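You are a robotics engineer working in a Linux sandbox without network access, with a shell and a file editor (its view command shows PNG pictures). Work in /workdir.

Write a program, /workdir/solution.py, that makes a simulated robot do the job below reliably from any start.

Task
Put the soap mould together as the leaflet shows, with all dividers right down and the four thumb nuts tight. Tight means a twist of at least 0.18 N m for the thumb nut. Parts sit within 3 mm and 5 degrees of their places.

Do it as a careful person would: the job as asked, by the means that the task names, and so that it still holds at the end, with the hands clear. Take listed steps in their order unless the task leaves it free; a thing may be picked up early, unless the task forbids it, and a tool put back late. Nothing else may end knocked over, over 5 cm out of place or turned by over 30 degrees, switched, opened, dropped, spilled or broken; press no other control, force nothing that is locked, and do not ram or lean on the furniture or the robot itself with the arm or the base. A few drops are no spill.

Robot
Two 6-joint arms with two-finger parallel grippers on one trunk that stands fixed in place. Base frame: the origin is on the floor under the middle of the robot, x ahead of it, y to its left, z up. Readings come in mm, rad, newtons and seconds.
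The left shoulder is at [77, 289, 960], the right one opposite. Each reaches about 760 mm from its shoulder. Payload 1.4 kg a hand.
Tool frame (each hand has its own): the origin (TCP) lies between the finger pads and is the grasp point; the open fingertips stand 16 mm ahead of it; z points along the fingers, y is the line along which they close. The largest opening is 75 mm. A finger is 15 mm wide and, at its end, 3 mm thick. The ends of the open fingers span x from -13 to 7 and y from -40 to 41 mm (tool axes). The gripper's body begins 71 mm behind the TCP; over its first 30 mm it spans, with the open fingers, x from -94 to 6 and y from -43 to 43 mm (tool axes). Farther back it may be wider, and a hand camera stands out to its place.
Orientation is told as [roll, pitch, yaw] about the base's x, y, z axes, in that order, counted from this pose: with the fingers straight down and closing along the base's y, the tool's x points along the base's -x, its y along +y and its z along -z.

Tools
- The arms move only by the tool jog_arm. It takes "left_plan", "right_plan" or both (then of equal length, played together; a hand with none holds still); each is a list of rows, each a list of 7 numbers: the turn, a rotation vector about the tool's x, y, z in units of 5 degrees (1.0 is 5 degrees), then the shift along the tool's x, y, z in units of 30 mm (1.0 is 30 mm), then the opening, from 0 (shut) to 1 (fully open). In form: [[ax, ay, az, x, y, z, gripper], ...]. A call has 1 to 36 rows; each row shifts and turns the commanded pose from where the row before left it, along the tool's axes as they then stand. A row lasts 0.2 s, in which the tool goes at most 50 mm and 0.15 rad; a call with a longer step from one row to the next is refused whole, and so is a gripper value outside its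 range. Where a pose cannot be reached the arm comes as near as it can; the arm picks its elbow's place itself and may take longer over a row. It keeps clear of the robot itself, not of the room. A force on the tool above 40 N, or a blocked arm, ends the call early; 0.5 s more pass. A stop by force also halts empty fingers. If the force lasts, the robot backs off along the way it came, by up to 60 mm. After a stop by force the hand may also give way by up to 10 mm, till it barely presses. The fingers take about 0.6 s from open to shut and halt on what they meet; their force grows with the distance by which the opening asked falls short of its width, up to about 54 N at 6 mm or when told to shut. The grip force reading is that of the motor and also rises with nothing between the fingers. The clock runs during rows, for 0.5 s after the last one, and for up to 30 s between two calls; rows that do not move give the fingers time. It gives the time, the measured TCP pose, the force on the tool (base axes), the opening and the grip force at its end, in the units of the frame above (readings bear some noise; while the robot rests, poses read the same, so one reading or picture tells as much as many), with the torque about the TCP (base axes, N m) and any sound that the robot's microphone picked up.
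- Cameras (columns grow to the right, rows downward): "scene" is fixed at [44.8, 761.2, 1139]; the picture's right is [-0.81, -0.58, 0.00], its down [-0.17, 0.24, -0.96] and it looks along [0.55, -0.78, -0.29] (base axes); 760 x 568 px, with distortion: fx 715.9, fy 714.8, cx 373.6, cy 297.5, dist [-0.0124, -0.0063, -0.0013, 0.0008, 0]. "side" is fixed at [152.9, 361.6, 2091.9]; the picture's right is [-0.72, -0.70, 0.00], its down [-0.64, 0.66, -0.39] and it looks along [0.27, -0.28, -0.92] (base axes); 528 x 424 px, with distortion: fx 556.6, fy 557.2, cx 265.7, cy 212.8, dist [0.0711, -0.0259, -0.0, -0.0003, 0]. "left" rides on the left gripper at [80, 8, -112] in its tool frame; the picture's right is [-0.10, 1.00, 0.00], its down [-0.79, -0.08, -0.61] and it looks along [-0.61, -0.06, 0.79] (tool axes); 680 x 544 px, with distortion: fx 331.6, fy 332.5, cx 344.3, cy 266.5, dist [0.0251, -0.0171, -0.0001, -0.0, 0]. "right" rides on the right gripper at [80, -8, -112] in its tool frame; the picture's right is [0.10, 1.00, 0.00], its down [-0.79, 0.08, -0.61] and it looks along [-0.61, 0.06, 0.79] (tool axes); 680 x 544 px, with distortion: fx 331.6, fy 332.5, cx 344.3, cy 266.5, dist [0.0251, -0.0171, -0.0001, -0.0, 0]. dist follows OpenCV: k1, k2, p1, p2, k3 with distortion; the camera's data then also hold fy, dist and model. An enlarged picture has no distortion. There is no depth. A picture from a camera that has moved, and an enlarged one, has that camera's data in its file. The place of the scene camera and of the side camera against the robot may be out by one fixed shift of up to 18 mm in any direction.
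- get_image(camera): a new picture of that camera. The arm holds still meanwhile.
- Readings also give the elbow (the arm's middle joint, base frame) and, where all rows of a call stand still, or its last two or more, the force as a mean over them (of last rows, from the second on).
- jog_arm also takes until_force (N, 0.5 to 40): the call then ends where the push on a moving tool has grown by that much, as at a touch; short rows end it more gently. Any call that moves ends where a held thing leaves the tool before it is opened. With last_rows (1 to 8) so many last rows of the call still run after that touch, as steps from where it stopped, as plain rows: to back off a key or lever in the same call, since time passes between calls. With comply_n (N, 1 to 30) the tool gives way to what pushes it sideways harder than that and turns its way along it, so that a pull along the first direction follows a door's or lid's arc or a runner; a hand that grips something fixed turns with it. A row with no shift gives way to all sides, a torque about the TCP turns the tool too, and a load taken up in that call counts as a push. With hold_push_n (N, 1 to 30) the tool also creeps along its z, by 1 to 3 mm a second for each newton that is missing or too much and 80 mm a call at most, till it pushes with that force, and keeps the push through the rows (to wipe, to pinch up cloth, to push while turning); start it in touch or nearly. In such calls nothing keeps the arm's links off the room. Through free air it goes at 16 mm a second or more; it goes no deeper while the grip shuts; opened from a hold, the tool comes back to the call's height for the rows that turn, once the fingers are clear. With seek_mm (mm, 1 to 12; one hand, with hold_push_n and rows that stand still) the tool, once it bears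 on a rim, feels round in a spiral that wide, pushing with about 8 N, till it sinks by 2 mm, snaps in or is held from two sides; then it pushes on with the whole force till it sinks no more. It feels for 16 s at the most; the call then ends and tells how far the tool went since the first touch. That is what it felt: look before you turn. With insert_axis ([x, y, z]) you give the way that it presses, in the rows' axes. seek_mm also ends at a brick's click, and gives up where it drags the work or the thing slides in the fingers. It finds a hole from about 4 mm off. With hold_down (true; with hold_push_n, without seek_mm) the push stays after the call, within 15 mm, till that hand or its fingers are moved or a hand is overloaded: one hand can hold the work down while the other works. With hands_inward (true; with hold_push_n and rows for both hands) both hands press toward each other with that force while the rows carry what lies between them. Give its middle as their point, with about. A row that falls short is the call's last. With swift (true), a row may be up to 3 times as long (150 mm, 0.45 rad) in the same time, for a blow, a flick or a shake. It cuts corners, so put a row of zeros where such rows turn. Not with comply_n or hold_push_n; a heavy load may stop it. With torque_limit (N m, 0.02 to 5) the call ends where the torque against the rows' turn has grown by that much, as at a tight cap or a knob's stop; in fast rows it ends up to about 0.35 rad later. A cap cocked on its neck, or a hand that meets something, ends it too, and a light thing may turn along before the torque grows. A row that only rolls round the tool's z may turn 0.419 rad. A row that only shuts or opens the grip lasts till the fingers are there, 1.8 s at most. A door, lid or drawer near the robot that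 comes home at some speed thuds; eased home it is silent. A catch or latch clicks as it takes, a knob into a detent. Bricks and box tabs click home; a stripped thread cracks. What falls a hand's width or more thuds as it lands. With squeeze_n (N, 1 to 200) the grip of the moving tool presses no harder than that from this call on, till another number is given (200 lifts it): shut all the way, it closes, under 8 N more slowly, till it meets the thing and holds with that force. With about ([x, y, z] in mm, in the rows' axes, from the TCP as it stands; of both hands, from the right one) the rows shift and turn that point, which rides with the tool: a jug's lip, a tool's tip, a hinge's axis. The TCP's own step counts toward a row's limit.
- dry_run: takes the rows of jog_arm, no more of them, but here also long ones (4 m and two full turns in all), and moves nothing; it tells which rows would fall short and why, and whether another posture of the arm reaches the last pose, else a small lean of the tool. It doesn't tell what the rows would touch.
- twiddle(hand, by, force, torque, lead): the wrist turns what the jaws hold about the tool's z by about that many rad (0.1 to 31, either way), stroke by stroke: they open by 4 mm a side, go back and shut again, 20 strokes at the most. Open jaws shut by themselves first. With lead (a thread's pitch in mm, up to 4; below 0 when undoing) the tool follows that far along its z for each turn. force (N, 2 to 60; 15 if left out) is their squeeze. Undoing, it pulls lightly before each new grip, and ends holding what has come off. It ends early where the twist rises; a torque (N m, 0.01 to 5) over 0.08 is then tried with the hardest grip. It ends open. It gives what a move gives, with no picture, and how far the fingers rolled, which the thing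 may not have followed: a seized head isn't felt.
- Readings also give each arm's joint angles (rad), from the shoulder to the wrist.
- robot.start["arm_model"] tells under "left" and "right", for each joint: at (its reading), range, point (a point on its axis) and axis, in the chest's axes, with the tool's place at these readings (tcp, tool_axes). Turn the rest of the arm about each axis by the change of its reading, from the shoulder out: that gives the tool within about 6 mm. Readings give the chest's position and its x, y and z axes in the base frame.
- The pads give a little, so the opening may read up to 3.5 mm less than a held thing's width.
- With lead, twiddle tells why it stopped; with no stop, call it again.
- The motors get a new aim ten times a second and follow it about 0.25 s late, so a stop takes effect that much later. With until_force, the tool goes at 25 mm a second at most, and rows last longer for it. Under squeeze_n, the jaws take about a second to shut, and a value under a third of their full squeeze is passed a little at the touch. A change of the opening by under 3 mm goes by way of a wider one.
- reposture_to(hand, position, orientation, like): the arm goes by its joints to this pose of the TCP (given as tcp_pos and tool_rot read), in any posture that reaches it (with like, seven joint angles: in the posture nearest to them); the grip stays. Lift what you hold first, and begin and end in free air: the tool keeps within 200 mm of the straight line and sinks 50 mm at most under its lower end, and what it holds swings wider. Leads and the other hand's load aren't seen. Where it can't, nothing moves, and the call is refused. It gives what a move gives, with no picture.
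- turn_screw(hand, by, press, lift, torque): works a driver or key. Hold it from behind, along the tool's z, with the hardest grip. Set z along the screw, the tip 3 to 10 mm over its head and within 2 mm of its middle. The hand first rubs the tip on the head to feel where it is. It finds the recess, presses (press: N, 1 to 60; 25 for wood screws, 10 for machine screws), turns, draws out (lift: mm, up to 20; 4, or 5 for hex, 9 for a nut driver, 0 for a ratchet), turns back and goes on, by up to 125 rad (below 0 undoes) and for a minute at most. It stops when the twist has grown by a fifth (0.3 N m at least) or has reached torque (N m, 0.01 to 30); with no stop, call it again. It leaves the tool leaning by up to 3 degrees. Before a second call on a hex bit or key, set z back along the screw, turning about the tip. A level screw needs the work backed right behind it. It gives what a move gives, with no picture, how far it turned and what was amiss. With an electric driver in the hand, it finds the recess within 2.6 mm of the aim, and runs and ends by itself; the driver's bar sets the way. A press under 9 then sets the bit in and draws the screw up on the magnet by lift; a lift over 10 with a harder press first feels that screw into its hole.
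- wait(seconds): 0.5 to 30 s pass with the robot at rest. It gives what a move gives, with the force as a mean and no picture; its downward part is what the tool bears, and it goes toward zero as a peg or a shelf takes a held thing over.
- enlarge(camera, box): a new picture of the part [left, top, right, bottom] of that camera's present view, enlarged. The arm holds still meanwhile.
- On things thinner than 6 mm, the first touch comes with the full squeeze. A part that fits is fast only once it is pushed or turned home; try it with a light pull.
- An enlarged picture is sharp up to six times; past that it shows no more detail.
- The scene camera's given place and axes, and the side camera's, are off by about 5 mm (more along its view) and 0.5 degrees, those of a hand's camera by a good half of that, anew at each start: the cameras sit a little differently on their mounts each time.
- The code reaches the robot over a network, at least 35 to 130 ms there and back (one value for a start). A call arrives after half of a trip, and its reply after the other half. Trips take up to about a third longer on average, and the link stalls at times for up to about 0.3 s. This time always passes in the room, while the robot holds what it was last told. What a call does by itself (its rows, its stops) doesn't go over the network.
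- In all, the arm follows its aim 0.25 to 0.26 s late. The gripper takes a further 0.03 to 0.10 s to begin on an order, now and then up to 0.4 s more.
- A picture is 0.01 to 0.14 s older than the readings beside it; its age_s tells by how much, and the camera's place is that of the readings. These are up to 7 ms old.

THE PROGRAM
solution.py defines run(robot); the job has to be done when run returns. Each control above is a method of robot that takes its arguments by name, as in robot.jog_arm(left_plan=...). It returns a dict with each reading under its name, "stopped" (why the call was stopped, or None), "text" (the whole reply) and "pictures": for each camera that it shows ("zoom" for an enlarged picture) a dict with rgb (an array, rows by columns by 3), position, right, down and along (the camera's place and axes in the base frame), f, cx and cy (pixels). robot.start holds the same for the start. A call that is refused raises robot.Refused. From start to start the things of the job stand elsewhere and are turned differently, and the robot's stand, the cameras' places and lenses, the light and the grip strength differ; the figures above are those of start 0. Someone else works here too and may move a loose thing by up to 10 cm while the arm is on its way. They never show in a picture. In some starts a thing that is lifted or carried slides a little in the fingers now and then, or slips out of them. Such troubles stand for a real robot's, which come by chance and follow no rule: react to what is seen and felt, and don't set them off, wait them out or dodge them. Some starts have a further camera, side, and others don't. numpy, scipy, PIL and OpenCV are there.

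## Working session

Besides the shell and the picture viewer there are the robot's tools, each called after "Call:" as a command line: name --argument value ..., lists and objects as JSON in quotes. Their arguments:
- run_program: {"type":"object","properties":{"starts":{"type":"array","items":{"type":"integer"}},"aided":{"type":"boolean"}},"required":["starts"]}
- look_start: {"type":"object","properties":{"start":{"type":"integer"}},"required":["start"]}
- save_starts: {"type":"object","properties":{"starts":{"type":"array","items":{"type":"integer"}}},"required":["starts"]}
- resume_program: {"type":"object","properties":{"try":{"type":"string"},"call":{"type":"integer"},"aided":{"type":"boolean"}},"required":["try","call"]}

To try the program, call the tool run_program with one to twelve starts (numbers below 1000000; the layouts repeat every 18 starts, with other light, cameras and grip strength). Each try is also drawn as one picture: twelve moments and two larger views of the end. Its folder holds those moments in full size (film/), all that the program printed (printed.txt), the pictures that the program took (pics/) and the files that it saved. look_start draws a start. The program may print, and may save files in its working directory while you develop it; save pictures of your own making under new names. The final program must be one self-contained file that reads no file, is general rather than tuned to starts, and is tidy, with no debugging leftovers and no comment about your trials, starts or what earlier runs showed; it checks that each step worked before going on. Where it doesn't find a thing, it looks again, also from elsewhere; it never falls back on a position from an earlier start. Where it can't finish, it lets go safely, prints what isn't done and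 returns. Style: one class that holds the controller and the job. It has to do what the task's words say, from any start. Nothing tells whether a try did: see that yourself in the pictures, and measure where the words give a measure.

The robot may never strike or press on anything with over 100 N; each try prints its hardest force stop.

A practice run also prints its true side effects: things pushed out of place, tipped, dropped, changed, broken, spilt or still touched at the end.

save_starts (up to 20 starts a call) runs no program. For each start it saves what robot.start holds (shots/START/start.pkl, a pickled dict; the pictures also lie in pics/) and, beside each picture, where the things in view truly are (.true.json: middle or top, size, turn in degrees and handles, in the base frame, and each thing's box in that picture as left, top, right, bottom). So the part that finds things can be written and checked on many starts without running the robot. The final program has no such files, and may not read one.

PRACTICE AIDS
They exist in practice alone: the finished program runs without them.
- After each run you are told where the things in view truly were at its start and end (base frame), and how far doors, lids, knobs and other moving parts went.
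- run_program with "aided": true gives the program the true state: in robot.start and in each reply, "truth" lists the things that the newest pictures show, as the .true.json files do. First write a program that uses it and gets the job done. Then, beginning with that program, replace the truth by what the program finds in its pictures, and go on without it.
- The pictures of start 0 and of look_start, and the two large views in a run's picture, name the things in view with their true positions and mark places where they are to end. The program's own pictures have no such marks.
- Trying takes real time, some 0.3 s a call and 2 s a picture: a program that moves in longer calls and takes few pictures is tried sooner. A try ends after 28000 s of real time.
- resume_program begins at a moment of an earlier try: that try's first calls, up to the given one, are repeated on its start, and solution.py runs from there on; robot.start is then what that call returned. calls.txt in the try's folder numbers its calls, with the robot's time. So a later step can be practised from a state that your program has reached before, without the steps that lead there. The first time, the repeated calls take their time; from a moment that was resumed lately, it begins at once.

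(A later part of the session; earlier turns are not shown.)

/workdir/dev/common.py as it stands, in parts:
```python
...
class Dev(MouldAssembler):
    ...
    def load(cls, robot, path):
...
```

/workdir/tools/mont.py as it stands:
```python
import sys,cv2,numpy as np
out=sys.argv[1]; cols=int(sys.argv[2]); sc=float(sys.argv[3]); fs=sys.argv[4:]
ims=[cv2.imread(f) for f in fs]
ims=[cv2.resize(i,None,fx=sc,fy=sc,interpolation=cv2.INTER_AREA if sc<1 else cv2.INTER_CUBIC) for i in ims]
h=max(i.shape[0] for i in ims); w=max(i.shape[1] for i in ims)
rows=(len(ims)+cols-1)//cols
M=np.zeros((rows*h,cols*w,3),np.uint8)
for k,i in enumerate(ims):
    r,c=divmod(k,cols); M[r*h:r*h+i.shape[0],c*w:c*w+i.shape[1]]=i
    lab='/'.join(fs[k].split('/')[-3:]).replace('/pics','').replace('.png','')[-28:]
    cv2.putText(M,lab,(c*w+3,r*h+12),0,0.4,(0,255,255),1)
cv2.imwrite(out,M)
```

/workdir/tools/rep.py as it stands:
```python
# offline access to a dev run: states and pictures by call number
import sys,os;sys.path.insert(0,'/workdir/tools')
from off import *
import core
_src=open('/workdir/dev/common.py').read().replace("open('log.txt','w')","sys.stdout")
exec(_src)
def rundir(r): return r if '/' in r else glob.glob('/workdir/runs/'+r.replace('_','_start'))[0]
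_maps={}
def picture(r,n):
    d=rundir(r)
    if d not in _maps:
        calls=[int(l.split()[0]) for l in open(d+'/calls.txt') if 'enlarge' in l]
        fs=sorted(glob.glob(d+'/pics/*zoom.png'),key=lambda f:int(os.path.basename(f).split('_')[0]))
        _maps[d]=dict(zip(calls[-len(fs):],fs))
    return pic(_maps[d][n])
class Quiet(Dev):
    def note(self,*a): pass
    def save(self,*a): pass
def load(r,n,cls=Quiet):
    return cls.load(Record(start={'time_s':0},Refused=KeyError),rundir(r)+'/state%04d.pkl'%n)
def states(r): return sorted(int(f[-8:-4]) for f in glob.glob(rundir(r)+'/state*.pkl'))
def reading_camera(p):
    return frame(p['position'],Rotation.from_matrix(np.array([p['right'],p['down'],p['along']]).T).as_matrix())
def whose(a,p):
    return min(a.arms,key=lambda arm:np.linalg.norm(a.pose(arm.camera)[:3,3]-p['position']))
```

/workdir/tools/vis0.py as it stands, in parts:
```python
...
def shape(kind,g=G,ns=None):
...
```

```bash
cd /workdir && awk '$1>=255 && $1<=312' runs/020_start5/log.txt | grep -v "saved\|look" | cut -c1-170 | sed 's/  */ /g; s/, \[[-0-9., ]*\]\]/]/' ; grep -h -B1 "saved caught" runs/020_start*/log.txt | grep seen | cut -c1-70
```

```text
255 577.9 go r 10 [-2 5 -6 3 -3 -5] [ 55 16 -52 16 -65 -266] [ 0.7 -0.7 -0.6]
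256 577.9 seen [[-0.7, -1.7, 40.6]] [ 0.55 -1.17 1.54 0.02 0.01 0. ]
257 581.2 go r 11 [-2 1 7 -1 -1 0] [ 0 6 17 -23 0 0] [-1.5 -1.8 -2.5]
257 581.2 lowered [18.5 18.5] [0. 0. 0.] [[1.7, -1.4, 20.9]]
258 581.2 seen [[1.5, -1.8, 21.3]] [ 0.58 -1.19 1.57 0.02 0.01 0. ]
259 585.3 go r 15 [ 2 9 3 -14 -9 -3] [ 0 9 17 -26 0 0] [ 0.5 2.5 -4.6]
259 585.3 lowered [2.5 2.5] [-0.01 0.03 0.05] [[-0.9, 0.9, 8.1]]
260 585.3 seen [[-2.8, 3.1, 8.4]] [ 0.62 -1.23 1.6 0.02 0.01 0. ]
261 587.8 go r 6 [ 1 2 -12 8 6 2] [ 0 -3 -8 11 0 0] [1.4 0. 2.3]
261 587.8 lowered [18.5 18.5] [-0.01 0.02 0.04] [[-0.4, 1.6, 15.0]]
262 590.8 go r 11 [ -1 12 10 -18 -5 0] [ 0 6 11 -17 0 0] [-0.1 0.4 -7.6]
262 590.8 lowered [2.5 2.5] [-0.01 0.02 0.04] [[-0.4, -0.3, 11.0]]
263 590.8 seen [[-0.3, -0.5, 11.4]] [ 0.59 -1.26 1.57 0.02 0.01 -0. ]
264 595.9 go l 19 [ 1 -2 -17 -11 0 -2] [ 325 280 -130 -404 -133 -123] [ 5.5 -4.2 8.5]
265 597.9 go r 5 [ 0 -2 -3 4 -1 1] [ 0 -3 -7 9 0 0] [-0.1 0.3 1.8]
265 597.9 lowered [18.5 18.5] [0.27 0.37 0.22] [[-0.7, 0.3, 15.5]]
266 601.0 go r 11 [ 1 8 7 -23 -5 0] [ 0 6 11 -17 0 0] [ 2. 2. -4.8]
266 601.0 lowered [2.5 2.5] [0.27 0.37 0.22] [[-1.6, 2.4, 8.2]]
268 601.0 seen [[-2.9, 3.7, 8.7]] [ 0.62 -1.25 1.55 0.03 0.01 -0. ]
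269 605.6 go r 6 [ 2 -1 0 -1 3 -1] [ 0 -3 -8 10 0 0] [0.1 0.4 0.5]
269 605.6 lowered [18.5 18.5] [0.27 0.37 0.22] [[0.3, 0.7, 17.6]]
270 609.0 go r 13 [ 1 10 16 -34 -2 -3] [ 0 7 13 -20 0 0] [ 1.6 1.2 -8.6]
270 609.0 lowered [2.5 2.5] [0.27 0.37 0.22] [[-0.5, 2.2, 11.4]]
272 609.0 seen [[-0.4, 2.2, 11.7]] [ 0.63 -1.26 1.56 0.03 0.01 -0. ]
273 613.5 go r 5 [ 1 -1 1 7 -7 1] [ 0 -2 -6 9 0 0] [-2.3 0.7 0. ]
273 613.5 lowered [18.5 18.5] [0.37 0.04 0. ] [[-0.4, -2.1, 17.4]]
274 616.7 go r 12 [ 1 10 16 -25 1 1] [ 0 6 12 -18 0 0] [ 0. 0.5 -8.3]
274 616.7 lowered [2.5 2.5] [0.37 0.04 0. ] [[-0.3, -0.2, 11.5]]
276 616.7 seen [[-0.7, -0.3, 11.5]] [ 0.63 -1.27 1.54 0.03 0.01 -0. ]
277 620.7 go r 5 [ 0 -3 0 0 -5 0] [ 0 -3 -7 9 0 0] [0.1 0.8 1.4]
277 620.7 lowered [18.5 18.5] [0.89 0.08 0.44] [[-0.5, 0.3, 15.9]]
278 623.7 go r 11 [ 1 9 16 -33 2 2] [ 0 6 12 -18 0 0] [ 1.6 1.2 -7.8]
278 623.7 lowered [2.5 2.5] [0.89 0.08 0.44] [[-0.4, 1.7, 10.9]]
280 623.7 seen [[0.0, 1.7, 11.2]] [ 0.64 -1.28 1.55 0.03 0.01 -0. ]
281 627.8 go r 5 [ 0 -1 -6 6 -2 -3] [ 0 -3 -7 9 0 0] [0.6 0.3 2.3]
281 627.8 lowered [18.5 18.5] [ 0.79 -0. -0.18] [[0.3, 0.7, 15.3]]
282 630.8 go r 11 [ -1 10 15 -28 -3 -2] [ 0 6 11 -17 0 0] [ 1. 0.3 -7.8]
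282 630.8 lowered [2.5 2.5] [ 0.79 -0. -0.18] [[0.5, 0.9, 11.1]]
284 630.8 seen [[0.5, 1.3, 11.3]] [ 0.62 -1.29 1.54 0.03 0.01 -0. ]
284 630.8 SETBACK the nut does not go in
285 635.5 go r 7 [ 0 -12 13 -4 -2 -1] [ 0 -8 -54 62 0 0] [-1.3 -0.2 2.1]
286 637.1 go r 4 [ 3 0 6 -2 -2 1] [ 0 -1 10 -10 0 2] [-1.7 1.2 -1.4]
287 637.1 seen [[1.4, -0.8, 38.7]] [ 0.12 -0.1 -0.15 0. 0. 0. ]
288 640.4 go r 10 [-1 2 2 -2 -1 -5] [ 0 5 12 -17 0 0] [ 0. -0.6 -1.3]
288 640.4 lowered [18.5 18.5] [0. 0. 0.] [[0.9, -0.2, 20.6]]
289 640.4 seen [[1.0, -0.4, 20.8]] [ 0.1 -0.15 -0.12 0. 0. -0. ]
290 644.8 go r 15 [ -1 10 16 -31 0 -1] [ 0 9 16 -25 0 0] [ 1.5 -0.1 -8.2]
290 644.8 lowered [2.5 2.5] [-0.01 0.03 0.05] [[0.2, 1.6, 10.8]]
291 644.8 seen [[0.2, 1.4, 11.0]] [ 0.13 -0.13 -0.12 0. 0. -0. ]
292 647.0 go r 5 [ 0 -2 0 2 2 -3] [ 0 -3 -7 10 0 0] [ 0.1 -0.5 0.9]
292 647.0 lowered [18.5 18.5] [-0.05 -0.21 -0.18] [[0.3, 0.0, 16.6]]
293 650.2 go r 12 [ -2 6 9 -27 -2 0] [ 0 6 11 -17 0 0] [ 3.1 0.8 -4.6]
293 650.2 lowered [2.5 2.5] [-0.05 -0.21 -0.18] [[-0.9, 2.9, 7.9]]
294 650.2 seen [[-1.9, 3.0, 7.7]] [ 0.12 -0.17 -0.1 0.01 0. 0. ]
295 652.1 go l 3 [ 2 -1 7 -10 2 2] [ 1 -1 2 -6 1 1] [-0.5 -0.9 -0.8]
296 654.4 go r 6 [ 0 -3 -6 7 -1 -2] [ 0 -3 -8 12 0 0] [0.4 0.2 3. ]
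296 654.4 lowered [18.5 18.5] [-0.03 -0.23 -0.2 ] [[-0.6, 0.3, 14.3]]
297 657.2 go r 10 [ 0 8 3 -21 -1 -1] [ 0 5 9 -14 0 0] [ 3.1 1.3 -3.9]
297 657.2 lowered [2.5 2.5] [-0.03 -0.23 -0.2 ] [[-1.4, 2.8, 7.1]]
299 657.2 seen [[-1.7, 2.8, 7.4]] [ 0.11 -0.18 -0.11 0.01 0. 0. ]
300 661.7 go r 6 [ 0 -2 1 3 -1 -1] [ 0 -4 -8 12 0 0] [-0.7 -0.2 0.8]
300 661.7 lowered [18.5 18.5] [-0.02 -0.25 -0.22] [[-0.1, -0.8, 16.7]]
301 664.9 go r 12 [ -1 8 2 -18 -2 -3] [ 0 6 11 -17 0 0] [ 2.5 1. -4. ]
301 664.9 lowered [2.5 2.5] [-0.02 -0.25 -0.22] [[-1.1, 2.1, 7.5]]
303 664.9 seen [[-1.7, 2.7, 7.3]] [ 0.13 -0.2 -0.11 0.01 0. 0. ]
304 672.0 go l 20 [ 9 0 3 7 3 13] [-299 -261 116 377 124 114] [-2.3 -2.5 -0.8]
306 675.7 go r 7 [ -1 -10 13 -6 -2 -9] [ -1 116 -224 297 -23 -743] [ 0.2 -0.1 1.7]
307 680.3 go r 13 [ 1 -19 23 -16 -4 16] [ 5 178 -347 493 212 1652] [1. 1.4 3.4]
307 680.3 stroke 24.9 0.11 [-1.42 -1.89 -4. ]
308 684.3 go r 12 [ -1 -18 26 -11 0 -14] [ -4 173 -337 476 -162 -1461] [-0.6 -0.7 2.2]
309 688.7 go r 13 [ 0 -14 15 -12 -7 12] [ 5 178 -347 493 212 1652] [1.1 1.6 3.2]
309 688.7 stroke 25.3 0.13 [-1.66 -1.73 -4.3 ]
310 692.8 go r 12 [ -1 -2 -1 5 -2 -12] [ -4 172 -336 475 -162 -1461] [-0.2 0. 1.3]
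311 697.4 go r 13 [ 1 -4 1 -3 -2 12] [ 5 177 -346 493 212 1652] [1.2 1.3 1.8]
311 697.4 stroke 24.4 0.06 [-1.16 -1.99 -2.12]
312 701.4 go r 12 [ -2 0 -7 12 -6 -19] [ -4 172 -335 475 -162 -1461] [-0.3 0. 2. ]
42 97.7 seen [[0.4, 0.9, 47.6], [0.6, 0.4, 55.5]] [ 2.2  -0.13 -1.49 -
46 103.3 seen [[-0.1, 0.2, 46.9], [0.1, 0.1, 55.6]] [ 2.34 -0.06 -1.62
50 108.7 seen [[0.0, 0.1, 48.0], [0.2, 0.6, 56.4]] [ 2.23 -0.11 -1.47 
54 114.1 seen [[0.3, -0.3, 46.7], [0.5, 1.2, 55.5]] [ 2.07 -0.13 -1.53
58 119.7 seen [[1.4, 0.0, 48.7], [1.5, 1.6, 55.7]] [ 2.28 -0.09 -1.51 
62 125.3 seen [[0.3, -0.4, 48.1], [0.5, 1.2, 56.1]] [ 2.24 -0.1  -1.49
66 130.7 seen [[0.7, 1.0, 48.8], [0.9, 2.1, 56.9]] [ 2.26 -0.09 -1.55 
162 343.9 seen [[-2.0, -1.8, 40.2], [-2.0, -2.9, 42.4]] [ 0.26 -0.29  
396 905.9 seen [[-0.9, -2.7, 8.0], [-0.9, -2.7, 8.1]] [-0.22 -0.21  1.
399 911.5 seen [[-1.8, -6.3, 8.8], [-1.8, -6.1, 8.9]] [-0.19 -0.16  1.
260 585.3 seen [[-2.8, 3.1, 8.4], [-2.8, 3.3, 8.5]] [ 0.62 -1.23  1.6 
263 590.8 seen [[-0.3, -0.5, 11.4], [-0.3, -0.4, 11.4]] [ 0.59 -1.26  
268 601.0 seen [[-2.9, 3.7, 8.7], [-2.9, 3.7, 8.9]] [ 0.62 -1.25  1.55
272 609.0 seen [[-0.4, 2.2, 11.7], [-0.4, 2.1, 11.8]] [ 0.63 -1.26  1.
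276 616.7 seen [[-0.7, -0.3, 11.5], [-0.7, -0.3, 11.5]] [ 0.63 -1.27  
280 623.7 seen [[0.0, 1.7, 11.2], [0.0, 2.0, 11.3]] [ 0.64 -1.28  1.55
284 630.8 seen [[0.5, 1.3, 11.3], [0.5, 1.2, 11.3]] [ 0.62 -1.29  1.54
291 644.8 seen [[0.2, 1.4, 11.0], [0.2, 1.5, 11.0]] [ 0.13 -0.13 -0.12
294 650.2 seen [[-1.9, 3.0, 7.7], [-1.9, 3.1, 7.8]] [ 0.12 -0.17 -0.1 
299 657.2 seen [[-1.7, 2.8, 7.4], [-1.7, 2.9, 7.5]] [ 0.11 -0.18 -0.11
449 1019.4 seen [[-0.2, 0.2, 8.9], [-0.2, 0.3, 9.0]] [ 0.48 -0.65  1.5
582 1310.4 seen [[-0.5, 2.0, 9.7], [-0.5, 2.0, 9.8]] [0.41 0.11 0.25 0
585 1316.0 seen [[-0.6, 1.2, 9.7], [-0.6, 1.3, 9.8]] [0.41 0.1  0.27 0
```

```bash
cd /workdir && ls runs/020_start5/o02[5-9]*.jpg | tr '\n' ' '; python3 tools/mont.py v/m.jpg 3 0.8 runs/020_start5/o0258_r.jpg runs/020_start5/o0263_r.jpg runs/020_start5/o0260_r.jpg runs/020_start5/o0276_l.jpg runs/020_start5/o0268_l.jpg runs/020_start5/o0303_l.jpg
```

```text
runs/020_start5/o0251_r.jpg runs/020_start5/o0256_r.jpg runs/020_start5/o0258_r.jpg runs/020_start5/o0260_r.jpg runs/020_start5/o0263_r.jpg runs/020_start5/o0268_l.jpg runs/020_start5/o0268_r.jpg runs/020_start5/o0272_l.jpg runs/020_start5/o0272_r.jpg runs/020_start5/o0276_l.jpg runs/020_start5/o0276_r.jpg runs/020_start5/o0280_l.jpg runs/020_start5/o0280_r.jpg runs/020_start5/o0284_l.jpg runs/020_start5/o0284_r.jpg runs/020_start5/o0287_r.jpg runs/020_start5/o0289_r.jpg runs/020_start5/o0291_r.jpg runs/020_start5/o0294_r.jpg runs/020_start5/o0299_l.jpg runs/020_start5/o0299_r.jpg 
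```

View /workdir/v/m.jpg

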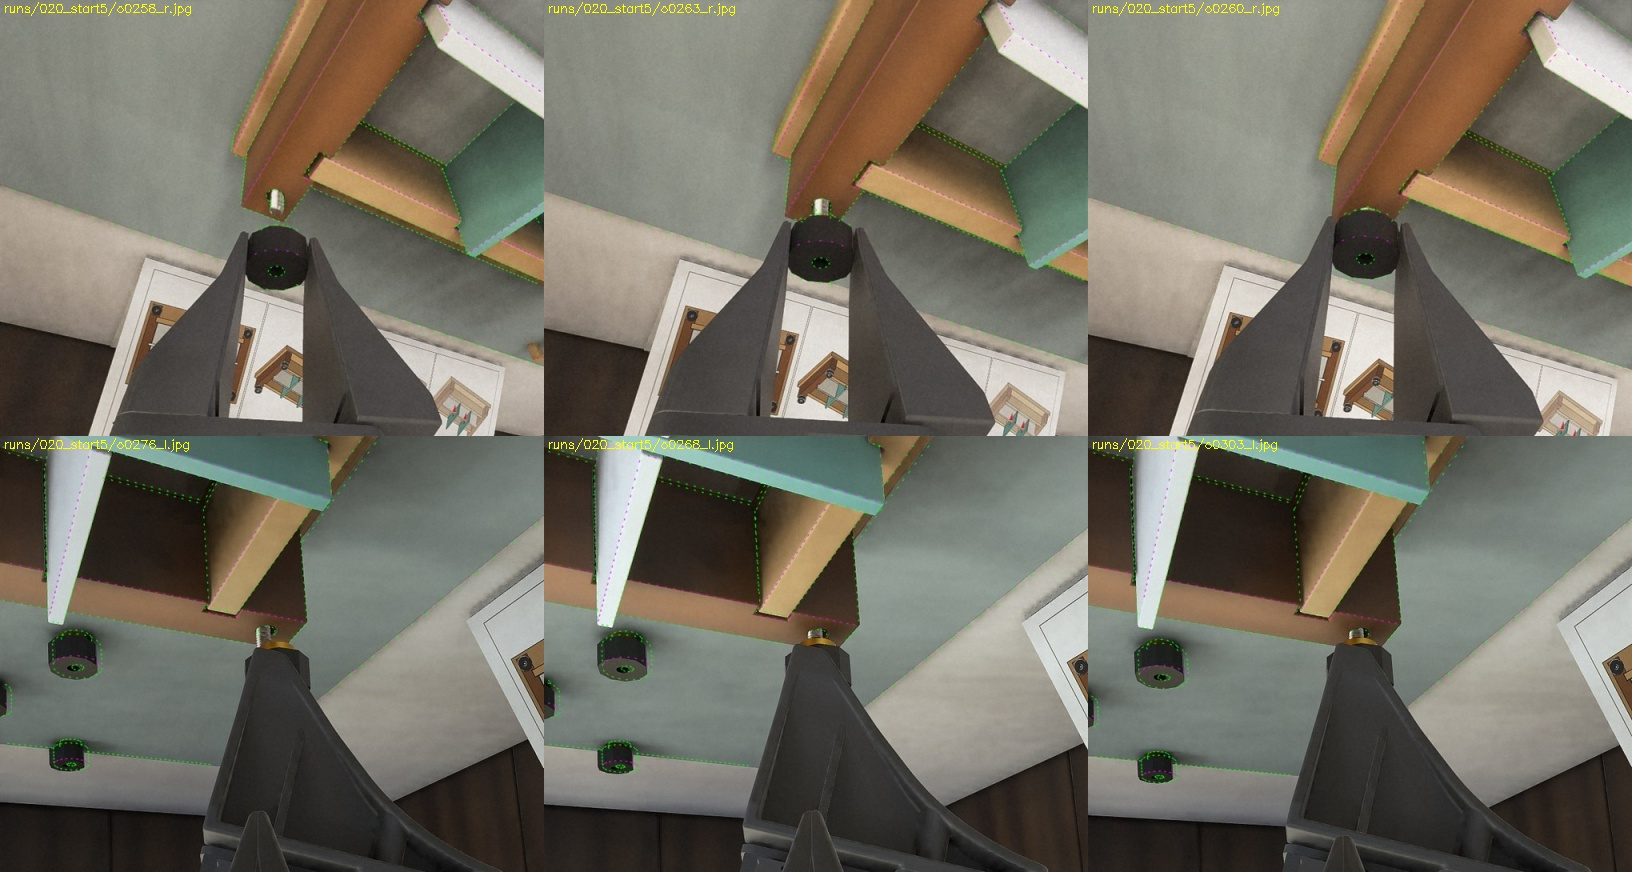

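```bash
cd /workdir && awk '($1>=91 && $1<=102) || ($1>=115&&$1<=124) || ($1>=137&&$1<=147) || ($1>=160&&$1<=170)' runs/020_start5/log.txt | grep -v "saved\|trials" | cut -c1-150 | sed 's/  */ /g'; python3 - <<'EOF'
import pickle
f=open('/workdir/runs/020_start5/replies.pkl','rb')
while 1:
    try: n,k,a,r=pickle.load(f)
    except EOFError: break
    if k=='jog_arm' and (96<=n<=102 or 119<=n<=123 or 142<=n<=146 or 164<=n<=168): print(n,r['left_gripper_width'],r['left_grasp_force'],r['left_force'],r['left_tcp_pos'],r['left_tool_rot'],a.get('squeeze_n'))
EOF
```

```text
91 200.6 look left ba 0.96/172 en 0.74/96
91 200.6 seen [[2.1, -0.9, 0.1], [2.1, -1.6, 0.1]] [ 2.1 -1.17 0.11 -0. 0. -0. ]
91 200.6 plan side left True 2.1 -0.20943951023931956 [0. 0. 7.] 0.0
92 205.9 go r 18 [-7 4 -8 0 -1 -5] [-201 -240 248 91 186 302] [ 1.7 -2. 1.1]
94 215.8 go l 28 [ -1 -3 -13 4 -4 2] [-297 69 1 -63 155 1176] [3.1 0.4 5.1]
95 215.8 look left 
96 218.8 go l 10 [ 0 -4 6 -2 1 2] [ 0 41 -23 -17 2 2] [-0.5 -0.1 0.5]
97 219.8 gripped 20.2 [-0.49 -0.2 0.43 0. 0. 0. ]
98 223.2 go l 13 [ 3 10 -4 -15 6 -3] [ 34 -21 -3 21 89 15] [ 3.1 -0.3 -3.3]
99 226.7 go l 13 [ 1 3 4 -2 3 -1] [-48 23 -39 4 -10 -52] [-1.3 -0.3 -2.9]
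100 228.7 go l 6 [ -1 -11 27 -16 -2 0] [ 0 -3 -30 33 0 0] [-1.5 -0. -1.6]
101 229.7 SETBACK the side has slipped
102 231.7 go l 6 [ 0 6 -17 10 0 0] [ 0 11 -55 44 0 0] [ 0.5 -0.1 1.2]
115 256.8 go r 9 [-1 0 -7 12 -2 -1] [ 82 -87 70 -92 1 -166] [-1.3 0.2 1.8]
116 262.2 go l 23 [ 1 5 -5 3 2 1] [ 141 422 -334 -209 116 562] [ 0.2 0.1 -1. ]
117 262.2 look left 
118 265.2 go l 10 [ 1 4 -5 9 3 2] [ -4 37 -8 -31 0 -6] [-1.3 0. -1.1]
119 266.3 gripped 19.9 [ 2.49 -1.81 -1.79 0.01 0. 0. ]
120 270.3 go l 13 [ 2 3 4 -8 3 -2] [ 35 -4 -23 35 89 17] [ 0.3 -0.8 -2.2]
121 273.7 go l 13 [-1 4 -7 10 -2 -3] [-50 2 1 -24 -11 -55] [-1.2 0.4 -0.7]
122 275.7 go l 6 [ 0 9 -12 14 -1 0] [ 0 -5 -26 31 0 0] [-1.4 -0.2 -2. ]
123 276.7 SETBACK the side has slipped
124 278.7 go l 6 [ 1 -3 -10 12 1 0] [ 0 3 -41 38 0 0] [-0.3 -0.2 4.3]
137 310.2 go r 15 [-10 9 -11 13 -4 -9] [-307 -108 185 -38 -46 -184] [-0.6 -2.1 0.9]
138 315.7 go l 23 [ 1 -2 3 0 3 4] [-272 415 -232 -139 69 561] [-0.3 0.2 0.3]
139 315.7 look left 
140 318.7 go l 10 [ 1 -4 4 -1 0 0] [ -8 33 -1 -34 0 -6] [ 0. -0.4 1.1]
141 319.7 gripped 19.9 [-0.29 -0.51 0.63 0. -0. -0. ]
142 323.6 go l 13 [ 5 -11 -9 15 3 -2] [ 34 -5 -23 35 89 18] [ 0.6 -2.1 7.6]
143 326.8 go l 12 [-20 -1 1 -18 47 -5] [-41 -3 -6 -11 -9 -46] [ 2.2 18.9 2.2]
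146 330.7 SETBACK the arm was stopped: stopped in row 7 (left hand): the held thing left the tool; the commanded pose is now the measured one
147 332.7 go l 6 [-1 4 -1 -1 0 0] [ 0 7 -51 44 0 0] [ 0.1 0.4 -1.5]
160 357.8 go r 9 [ -3 5 -10 12 0 -2] [ 84 -85 69 -92 0 -166] [-0.6 -0.8 1.4]
161 363.2 go l 23 [ 1 5 -6 0 3 2] [ 109 436 -390 -177 100 490] [ 1. -0. -1.]
162 363.2 look left 
163 366.2 go l 10 [ 0 -4 15 -14 3 0] [ -3 33 -3 -35 0 -5] [-0.1 0.5 -1.6]
164 367.2 gripped 19.9 [ 2.63 -1.9 -2.29 0. 0. 0. ]
165 370.7 go l 13 [ 0 2 -6 12 8 -3] [ 34 -25 18 0 89 13] [-1.6 1.4 0.5]
166 374.1 go l 13 [ -2 17 -33 11 2 3] [-49 31 -60 15 -11 -52] [3.6 1.9 0.5]
167 376.1 go l 6 [ -1 -2 -45 21 0 -1] [ 0 1 -38 37 0 0] [ 5.4 1.1 13.3]
170 387.0 go l 28 [-4 1 1 12 -2 -3] [ 427 -129 260 -59 -221 -988] [-1.3 3.4 -0.8]
96 33.1 0.0 [-13.1, -2.1, 1.4] [602.5, 321.6, 778.6] [-0.187, -0.028, 1.522] None
97 20.2 0.1 [0.2, -0.1, -1.0] [602.8, 321.8, 779.5] [-0.189, -0.026, 1.521] 5
98 0.0 28.1 [3.5, 1.3, -2.6] [599.6, 314.0, 804.6] [-0.173, -0.211, 1.518] None
99 0.0 27.8 [-13.5, -3.3, 0.9] [604.1, 372.6, 804.8] [-0.185, -0.213, 1.515] None
100 0.0 27.2 [-0.7, 0.5, -3.0] [605.4, 372.6, 842.5] [-0.185, -0.215, 1.515] None
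101 0.0 27.1 [-9.3, -1.5, -1.4] [606.6, 372.8, 843.3] [-0.189, -0.216, 1.515] 200
102 0.0 27.6 [-13.9, -2.6, -2.2] [605.7, 372.8, 875.7] [-0.189, -0.216, 1.515] None
119 19.9 0.0 [-1.7, 0.2, -0.1] [604.2, 314.6, 781.8] [-0.18, -0.234, 1.553] 5
120 0.0 0.0 [-0.4, 1.4, -4.0] [603.9, 306.9, 805.1] [-0.178, -0.422, 1.552] None
121 0.0 0.1 [-12.5, -1.5, 0.3] [605.9, 365.2, 804.4] [-0.187, -0.424, 1.553] None
122 0.0 0.0 [0.1, 0.7, -4.9] [607.2, 365.4, 842.5] [-0.199, -0.426, 1.558] None
123 0.0 0.1 [2.1, -0.2, -0.3] [606.8, 364.6, 841.6] [-0.197, -0.426, 1.557] 200
142 13.5 5.4 [1.6, 1.6, -6.1] [602.3, 311.5, 793.3] [-0.162, -0.424, 1.557] None
143 13.5 6.1 [-0.6, -3.8, -4.0] [601.6, 349.4, 800.0] [-0.155, -0.375, 1.522] None
144 0.0 44.3 [0.0, 0.2, 0.0] [605.0, 349.6, 839.7] [-0.169, -0.375, 1.529] None
164 19.9 0.0 [5.2, 0.3, -0.4] [607.6, 343.0, 800.4] [-0.167, -0.23, 1.461] 5
165 11.8 5.1 [14.3, 1.0, -0.9] [608.5, 333.1, 820.7] [-0.175, -0.415, 1.462] None
166 11.8 5.1 [-14.4, -1.6, -0.9] [609.6, 391.6, 821.3] [-0.159, -0.416, 1.449] None
167 11.8 5.0 [-9.6, -0.8, -2.9] [604.0, 390.5, 844.1] [-0.132, -0.41, 1.438] None
168 11.2 54.8 [2.4, 0.8, 0.4] [603.6, 389.6, 844.0] [-0.132, -0.41, 1.438] 200
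```

```bash
cd /workdir && ls runs/020_start5/o0{09[2-9],1[0-7]?}_?.jpg | tr '\n' ' ' | sed 's#runs/020_start5/##g'; python3 tools/mont.py v/m.jpg 3 0.75 runs/020_start5/o0095_l.jpg runs/020_start5/o0118_l.jpg runs/020_start5/o0163_l.jpg
```

```text
o0095_l.jpg o0104_l.jpg o0105_r.jpg o0107_l.jpg o0108_r.jpg o0110_l.jpg o0111_r.jpg o0113_l.jpg o0114_r.jpg o0117_l.jpg o0126_l.jpg o0127_r.jpg o0129_l.jpg o0130_r.jpg o0132_l.jpg o0133_r.jpg o0135_l.jpg o0136_r.jpg o0139_l.jpg o0149_l.jpg o0150_r.jpg o0152_l.jpg o0153_r.jpg o0155_l.jpg o0156_r.jpg o0158_l.jpg o0159_r.jpg o0162_l.jpg o0173_l.jpg o0173_r.jpg o0176_l.jpg o0176_r.jpg o0179_l.jpg o0179_r.jpg [ WARN:0@0.010] global loadsave.cpp:275 findDecoder imread_('runs/020_start5/o0118_l.jpg'): can't open/read file: check file path/integrity
[ WARN:0@0.010] global loadsave.cpp:275 findDecoder imread_('runs/020_start5/o0163_l.jpg'): can't open/read file: check file path/integrity
Traceback (most recent call last):
  File "/workdir/tools/mont.py", line 4, in <module>
    ims=[cv2.resize(i,None,fx=sc,fy=sc,interpolation=cv2.INTER_AREA if sc<1 else cv2.INTER_CUBIC) for i in ims]
         ~~~~~~~~~~^^^^^^^^^^^^^^^^^^^^^^^^^^^^^^^^^^^^^^^^^^^^^^^^^^^^^^^^^^^^^^^^^^^^^^^^^^^^^^
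cv2.error: OpenCV(4.12.0) /io/opencv/modules/imgproc/src/resize.cpp:4208: error: (-215:Assertion failed) !ssize.empty() in function 'resize'
```

```bash
cd /workdir && awk '$1>=444 && $1<=643' runs/020_start5/log.txt | grep " stroke\| nut \|tighten\|seen\|onstud" | cut -c1-130 | sed 's/  */ /g; s/\(\.[0-9][0-9]\)[0-9]*/\1/g; s/, \[[-0-9., ]*\]\]/]/' | awk '{$2="";print}' | paste -sd'|' | sed 's/ stroke / s /g' | fold -w 4000; awk '$1>=455 && $1<=462' runs/020_start5/log.txt | cut -c1-150 | sed 's/  */ /g'
```

```text
445  seen [[0.2, -0.6, 38.1]] [ 0.44 -0.58 1.55 0. 0. 0. ]|447  seen [[0.5, -0.5, 20.3]] [ 0.45 -0.63 1.52 0. 0. 0. ]|449  seen [[-0.2, 0.2, 8.9]] [ 0.48 -0.65 1.52 0. 0. 0. ]|452  seen [[-2.1, 1.0, 6.3]] [ 0.52 -0.65 1.47 -0. 0. 0. ]|453  onstud|455  s 24.6 0.14 [ 2.09 -2.71 -2.16]|457  s 25.3 0.11 [ 2.61 -2.94 -1.31]|459  s 25.6 0.16 [ 2.43 -0.15 -3.13]|461  s 25.1 0.13 [ 2.18 -0.9 -1.17]|463  s 24.6 0.14 [ 2.48 -0.95 -1.46]|465  s 24.6 0.13 [ 2.52 -3.3 -1.89]|468  nut 5.07 (0.80, 36) [438.18 6.67] 1.60|470  s 24.6 0.21 [ 0.87 2.17 -1.64]|472  s 24.6 0.11 [ 1.1 1.09 -1.09]|474  s 24.6 0.15 [ 0.62 2.18 -2.18]|476  s 24.6 0.13 [ 0.63 1.39 -2.48]|478  s 24.6 0.17 [ 1.15 2.24 -3.62]|480  s 24.6 0.18 [ 0.88 1.81 -1.92]|483  nut 3.72 (0.82, 35) [436.71 6.6 ] 1.60|485  s 24.6 0.15 [1.47 2.43 0.4 ]|487  s 24.4 0.17 [ 2. 1.68 -1.9 ]|489  s 24.3 0.13 [ 1.5 2.07 -1.44]|491  s 24.4 0.14 [ 1.07 2.16 -1.1 ]|493  s 24.6 0.14 [ 1.79 2.01 -1.79]|495  s 24.6 0.17 [ 2.06 2.46 -1.94]|498  nut 2.50 (0.82, 32) [435.82 6.97] 1.61|500  s 24.6 0.17 [ 1.8 2. -1.35]|502  s 24.6 0.16 [ 2.14 1.11 -1.45]|504  s 24.4 0.15 [ 1.36 2.14 -0.92]|506  s 24.4 0.15 [ 1.99 0.61 -1.48]|508  s 24.4 0.13 [ 2.03 0.81 -1.21]|510  s 24.4 0.15 [ 1.26 2.39 -1.09]|513  nut 1.26 (0.75, 37) [435.12 7.32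] 1.61|515  s 24.4 0.12 [ 1.53 1.92 -1.3 ]|517  s 24.6 0.14 [ 1.55 1.22 -0.33]|519  s 24.6 0.14 [ 1.78 2.28 -1.33]|521  s 24.6 0.14 [ 1.1 2.33 -1.46]|523  s 24.6 0.14 [ 1.87 1.92 -2.43]|525  s 24.9 0.16 [ 2.97 -2.88 -0.54]|528  nut 0.36 (0.86, 37) [434.7 7.69] 1.62|532  tighten 0.09 0.16 24.0 -0.87 [ 7. -36. 8. -13. 27. 15.]|533  tighten 0.09 0.15 24.0 -0.88 [ 8. -35. 7. -13. 31. 18.]|534  tighten 0.09 0.17 24.0 -0.90 [ 8. -35. 6. -11. 33. 18.]|535  tighten 0.09 0.13 24.0 -0.92 [ 8. -34. 3. -9. 34. 17.]|536  tighten 0.09 0.2 24.0 -0.93 [ 10. -33. 1. -6. 40. 21.]|537  tighten 0.09 0.2 23.8 -0.95 [ 8. -31. -2. -4. 34. 18.]|538  tighten 0.09 0.21 23.8 -0.96 [ 9. -30. -4. -2. 37. 22.]|539  tighten 0.09 0.18 23.8 -0.97 [ 8. -29. -7. 0. 35. 20.]|540  tighten 0.09 0.2 23.8 -0.99 [ 9. -28. -10. 2. 37. 24.]|541  tighten 0.09 0.17 23.8 -0.99 [ 8. -27. -13. 4. 39. 27.]|542  tighten 0.09 0.24 23.8 -1.01 [ 8. -25. -17. 9. 41. 25.]|543  tighten 0.09 0.26 23.8 -1.02 [ 7. -24. -18. 8. 40. 22.]|544  tighten 0.09 0.18 23.8 -1.03 [ 7. -22. -21. 9. 41. 23.]|545  tighten 0.09 0.26 23.8 -1.04 [ 7. -21. -25. 13. 46. 28.]|546  tighten 0.09 0.27 23.8 -1.05 [ 6. -19. -28. 15. 42. 23.]|547  tighten 0.09 0.2 23.8 -1.05 [ 2. -19. -23. 1. 43. 23.]|551  s 25.3 0.21 [ 3. 0.79 -1.11]|553  s 25.6 0.23 [ 2.69 -0.59 -0.7 ]|555  s 25.6 0.2 [ 2.36 -0.29 -2.06]|558  nut 0.41 (0.92, 36) [432.63 7.38] 1.62|562  tighten 0.12 0.27 24.8 -0.85 [ 7. -37. 6. -10. 33. 28.]|563  tighten 0.12 0.2 24.8 -0.86 [ 7. -37. 4. -9. 34. 29.]|564  tighten 0.12 0.25 24.8 -0.87 [ 8. -36. 2. -6. 37. 33.]|565  tighten 0.12 0.25 24.8 -0.88 [ 7. -35. 1. -5. 35. 32.]|566  tighten 0.12 0.19 24.8 -0.88 [ 8. -35. -0. -5. 37. 33.]|567  tighten 0.12 0.29 24.8 -0.89 [ 9. -34. -2. -3. 42. 37.]|571  plan nut right True 0.8 0.0 [-0.58 0.21 4.8 ]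 0.24|578  seen [[3.9, 0.3, 40.7]] [ 0.43 0.08 0.23 0. 0.01 -0. ]|580  seen [[0.8, 1.7, 17.6]] [0.41 0.08 0.23 0. 0.01 0. ]|582  seen [[-0.5, 2.0, 9.7]] [0.41 0.11 0.25 0. 0.01 0. ]|585  seen [[-0.6, 1.2, 9.7]] [0.41 0.1 0.27 0. 0.01 0. ]|590  seen [[0.8, -0.4, 6.8]] [0.44 0.15 0.27 0. 0.01 0. ]|592  onstud|594  s 24.6 0.13 [ 0.24 0.67 -2.85]|596  s 25.1 0.11 [-0.92 0.99 -3.35]|598  s 25.5 0.06 [-0.17 1.37 -3.07]|600  s 24.8 0.08 [ 0.31 2.68 -3.74]|602  s 25.1 0.06 [ 0.45 3.05 -3.07]|604  s 25.5 0.08 [-0.21 2.41 -3.13]|607  nut 4.50 (0.84, 32) [432.91 4.83] 1.64|609  s 24.6 0.11 [ 3.74 1.03 -0.79]|611  s 25.1 0.09 [ 3.27 0.62 -1.97]|613  s 25.5 0.08 [ 3.39 2.72 -2.71]|615  s 25.2 0.13 [ 2.07 2.08 -3.36]|617  s 24.6 0.09 [ 2.22 2.68 -2.71]|619  s 25.5 0.15 [ 1.4 2.27 -2.39]|622  nut 1.76 (0.83, 32) [431.87 3.64] 1.65|624  s 25.6 0.17 [ 3.14 1.14 -1.71]|626  s 25.5 0.22 [ 2.69 1.55 -1.56]|628  s 25.6 0.24 [ 2.26 
1.8 -2.62]|630  s 25.6 0.2 [ 0.9 0.75 -1.62]|633  nut 1.83 (0.80, 32) [430.67 4.06] 1.66|637  tighten 0.11 0.23 24.1 -0.66 [ 2. -31. 4. -7. 19. 41.]|638  tighten 0.11 0.21 24.1 -0.67 [ 1. -30. 1. -5. 19. 41.]|639  tighten 0.11 0.3 24.1 -0.68 [ 1. -29. -1. -3. 20. 43.]
455 1031.5 go r 6 [ -2 4 -16 25 1 20] [ 49 170 -359 328 249 337] [-0.2 -1.9 0.9]
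455 1031.5 stroke 24.6 0.14 [ 2.09 -2.71 -2.16]
456 1033.9 go r 6 [ -1 -1 -2 16 -12 -15] [ -48 169 -356 324 -244 -332] [-2.6 -0.8 0.4]
457 1036.9 go r 6 [-3 0 -9 20 -1 19] [ 49 170 -359 328 249 337] [-0.1 -2.1 1.2]
457 1036.9 stroke 25.3 0.11 [ 2.61 -2.94 -1.31]
458 1039.3 go r 6 [ -3 7 -21 23 -11 -15] [ -48 169 -356 324 -244 -332] [-0.3 -0.7 1.6]
459 1042.3 go r 6 [ -4 4 -18 16 6 19] [ 49 170 -359 328 249 337] [ 2.6 -1.8 2.8]
459 1042.3 stroke 25.6 0.16 [ 2.43 -0.15 -3.13]
460 1044.7 go r 6 [ 0 1 -7 15 -9 -16] [ -48 169 -356 324 -244 -332] [-1.9 0. 1. ]
461 1047.7 go r 6 [-5 0 -5 8 1 23] [ 49 170 -358 328 249 337] [ 1.8 -1.7 0.9]
461 1047.7 stroke 25.1 0.13 [ 2.18 -0.9 -1.17]
462 1050.1 go r 6 [ -1 -2 1 11 -11 -15] [ -48 169 -355 324 -244 -332] [-2.2 -0.8 0.1]
```

```bash
cd /workdir && cat > tools/t21.py <<'EOF'
from rep import *
ims=[]
for r,n,box in [('020_5',258,(290,250,400,380)),('020_5',251,None),('020_5',633,None),('020_5',528,None)]:
    p=picture(r,n);im=p['rgb']
    if box is None:
        g=cv2.GaussianBlur(im.mean(2),(0,0),6);
        box=(200,130,480,410)
    c=im[box[1]:box[3],box[0]:box[2]].astype(float);c=(255*(c/255)**0.55).astype(np.uint8)
    ims.append(cv2.resize(c,(420,int(420*c.shape[0]/c.shape[1])),interpolation=cv2.INTER_CUBIC)[:420,:,::-1]);print(p['f'])
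cv2.imwrite('/workdir/v/m.jpg',np.hstack(ims))
EOF
cd tools && python3 t21.py; awk '$1>=355 && $1<=392' ../runs/020_start1/log.txt | grep -v "  go\|saved" | cut -c1-150 | sed 's/  */ /g' | head -30; tail -14 ../runs/020_start5/log.txt
```

```text
472.3
901.6
407.8
440.5
357 821.3 plan nut right False 3.4 0.0 [-0.58 -0.21 4.8 ] 0.24567421093290998
359 825.9 look right nu 0.01/32
359 825.9 reconsider [0.01 0. 0. 0.01 0. 0.01 0. 0. 0. 0. 0.01 0. 0. 0. 0.01 0. 0. 0. 0. ] [ 0 0 179 43 43 43 43 43
360 825.9 look right ba 0.82/37
360 825.9 trials nut 0.17737359 [745. 295.] [0.2 0.09 0.13 0.1 0.11 0.13 0.16 0.27 0.18 0.18 0.18 0.18 0.15 0.11 0.2 0.13 0.18 0.14]
360 825.9 trials nut 0.15430902 [ 512.5 -207.5] [0.21 0.09 0.11 0.14 0.06 0.13 0.18 0.2 0.23 0.19 0.13 0.21 0.13 0.13 0.17 0.15 0.25 0.26]
360 825.9 trials nut 0.15341008 [760. 310.] [0.17 0.18 0.08 0.03 0.05 0.12 0.12 0.32 0.11 0.15 0.13 0.12 0.07 0.09 0.17 0.13 0.13 0.13]
360 825.9 trials nut 0.1378304 [ 670. -162.5] [0.33 0.21 0.2 0.19 0.32 0.28 0.27 0.39 0.3 0.27 0.17 0.13 0.23 0.23 0.31 0.34 0.27 0.18]
360 825.9 SETBACK the nut is not where it was
363 835.6 look left ba 0.80/212
364 835.6 look right ba 0.83/192
366 839.1 look left ba 0.68/124
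367 839.1 look right ba 0.83/84
369 844.2 look left ba 0.77/75
370 844.2 look right ba 0.88/22
372 847.0 look left ba 0.75/96
373 847.0 look right ba 0.88/51
373 847.0 trials nut 0.9078933 [ 505. -195.] [0.95 0.85]
373 847.0 found nut 0.95
373 847.0 plan nut right False 3.4 0.0 [-0.58 0.21 4.8 ] 0.24567421093290998
376 855.9 look right 
376 855.9 reconsider [0.75 0.76 0.65 0.4 0.37 0.45 0.45 0.56 0.61 0.68 0.61 0.44 0.46 0.45 0.47 0.5 0.52 0.52 0.52] [ 1 1 178 39 43 43 44 48
378 861.2 gripped 24.0 [ 0.48 2.88 -0.62 0. 0. -0. ]
384 872.7 look right 
384 872.7 reconsider [0.81 0.79 0.65 0.38 0.46 0.41 0.42 0.59 0.62 0.57 0.43 0.49 0.49 0.43 0.38 0.53 0.61 0.41 0.39] [ 0 0 178 46 43 43 44 43
384 872.7 plan nut left True 1.4 0.0 [-1.98 0. 5.93] 0.5235987755982988
387 885.7 look left 
387 885.7 reconsider [0.84 0.85 0.66 0.3 0.56 0.29 0.29 0.43 0.6 0.42 0.41 0.37 0.48 0.27 0.2 0.45 0.52 0.37 0.33] [ 0 0 179 42 47 42 43 51
389 890.6 gripped 24.8 [ 1.62 -3.04 -1.06 0. 0. 0. ]
392 898.2 look left nu 0.92/19 ba 0.64/37
644 1498.0   go r 26 [ 3  1  5 -3  1  3] [-485 -410  334  124   -6  -50] [-0.3  0.6 -1.6]
   board True [503.2  25.5 746. ] [ -0.3  -0.  -89.7] 0 
   base True [430.7   4.1 761.9] [ 0.4 -0.  95.1] 0 
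   end True [ 442.4 -116.2  782.1] [0.2 0.5 5.6] 115.6 DONE
   end True [419.6 125.3 782.1] [  -0.5   -0.5 -175. ] 153.9 DONE
   side True [370.6  -0.5 782.6] [  0.2  -0.  -84.7] 82.4 DONE
   side True [491.2  10.5 781.4] [-0.2 -0.  95.1] 86.8 DONE
   long divider True [431.3   4.8 790.1] [ 0.2 -0.1 95.2] 113.5 DONE
   short divider True [435.  -31.6 790. ] [  -0.2   -0.4 -174.9] 48.9 DONE
   short divider True [427.7  42.5 790. ] [  -0.2   -0.5 -174.9] 51.0 DONE
   nut True [ 523.6 -109.   809.5] [ 0.6  0.  95.1] 99 DONE
   nut True [ 360.2 -123.8  811.2] [ 0.3 -0.1 95.1] 99 DONE
   nut True [502.2 132.2 810.4] [ 0.8  0.2 95.1] 99 DONE
   nut True [338.7 117.3 812.9] [ 0.6  0.  95.1] 99 DONE
```

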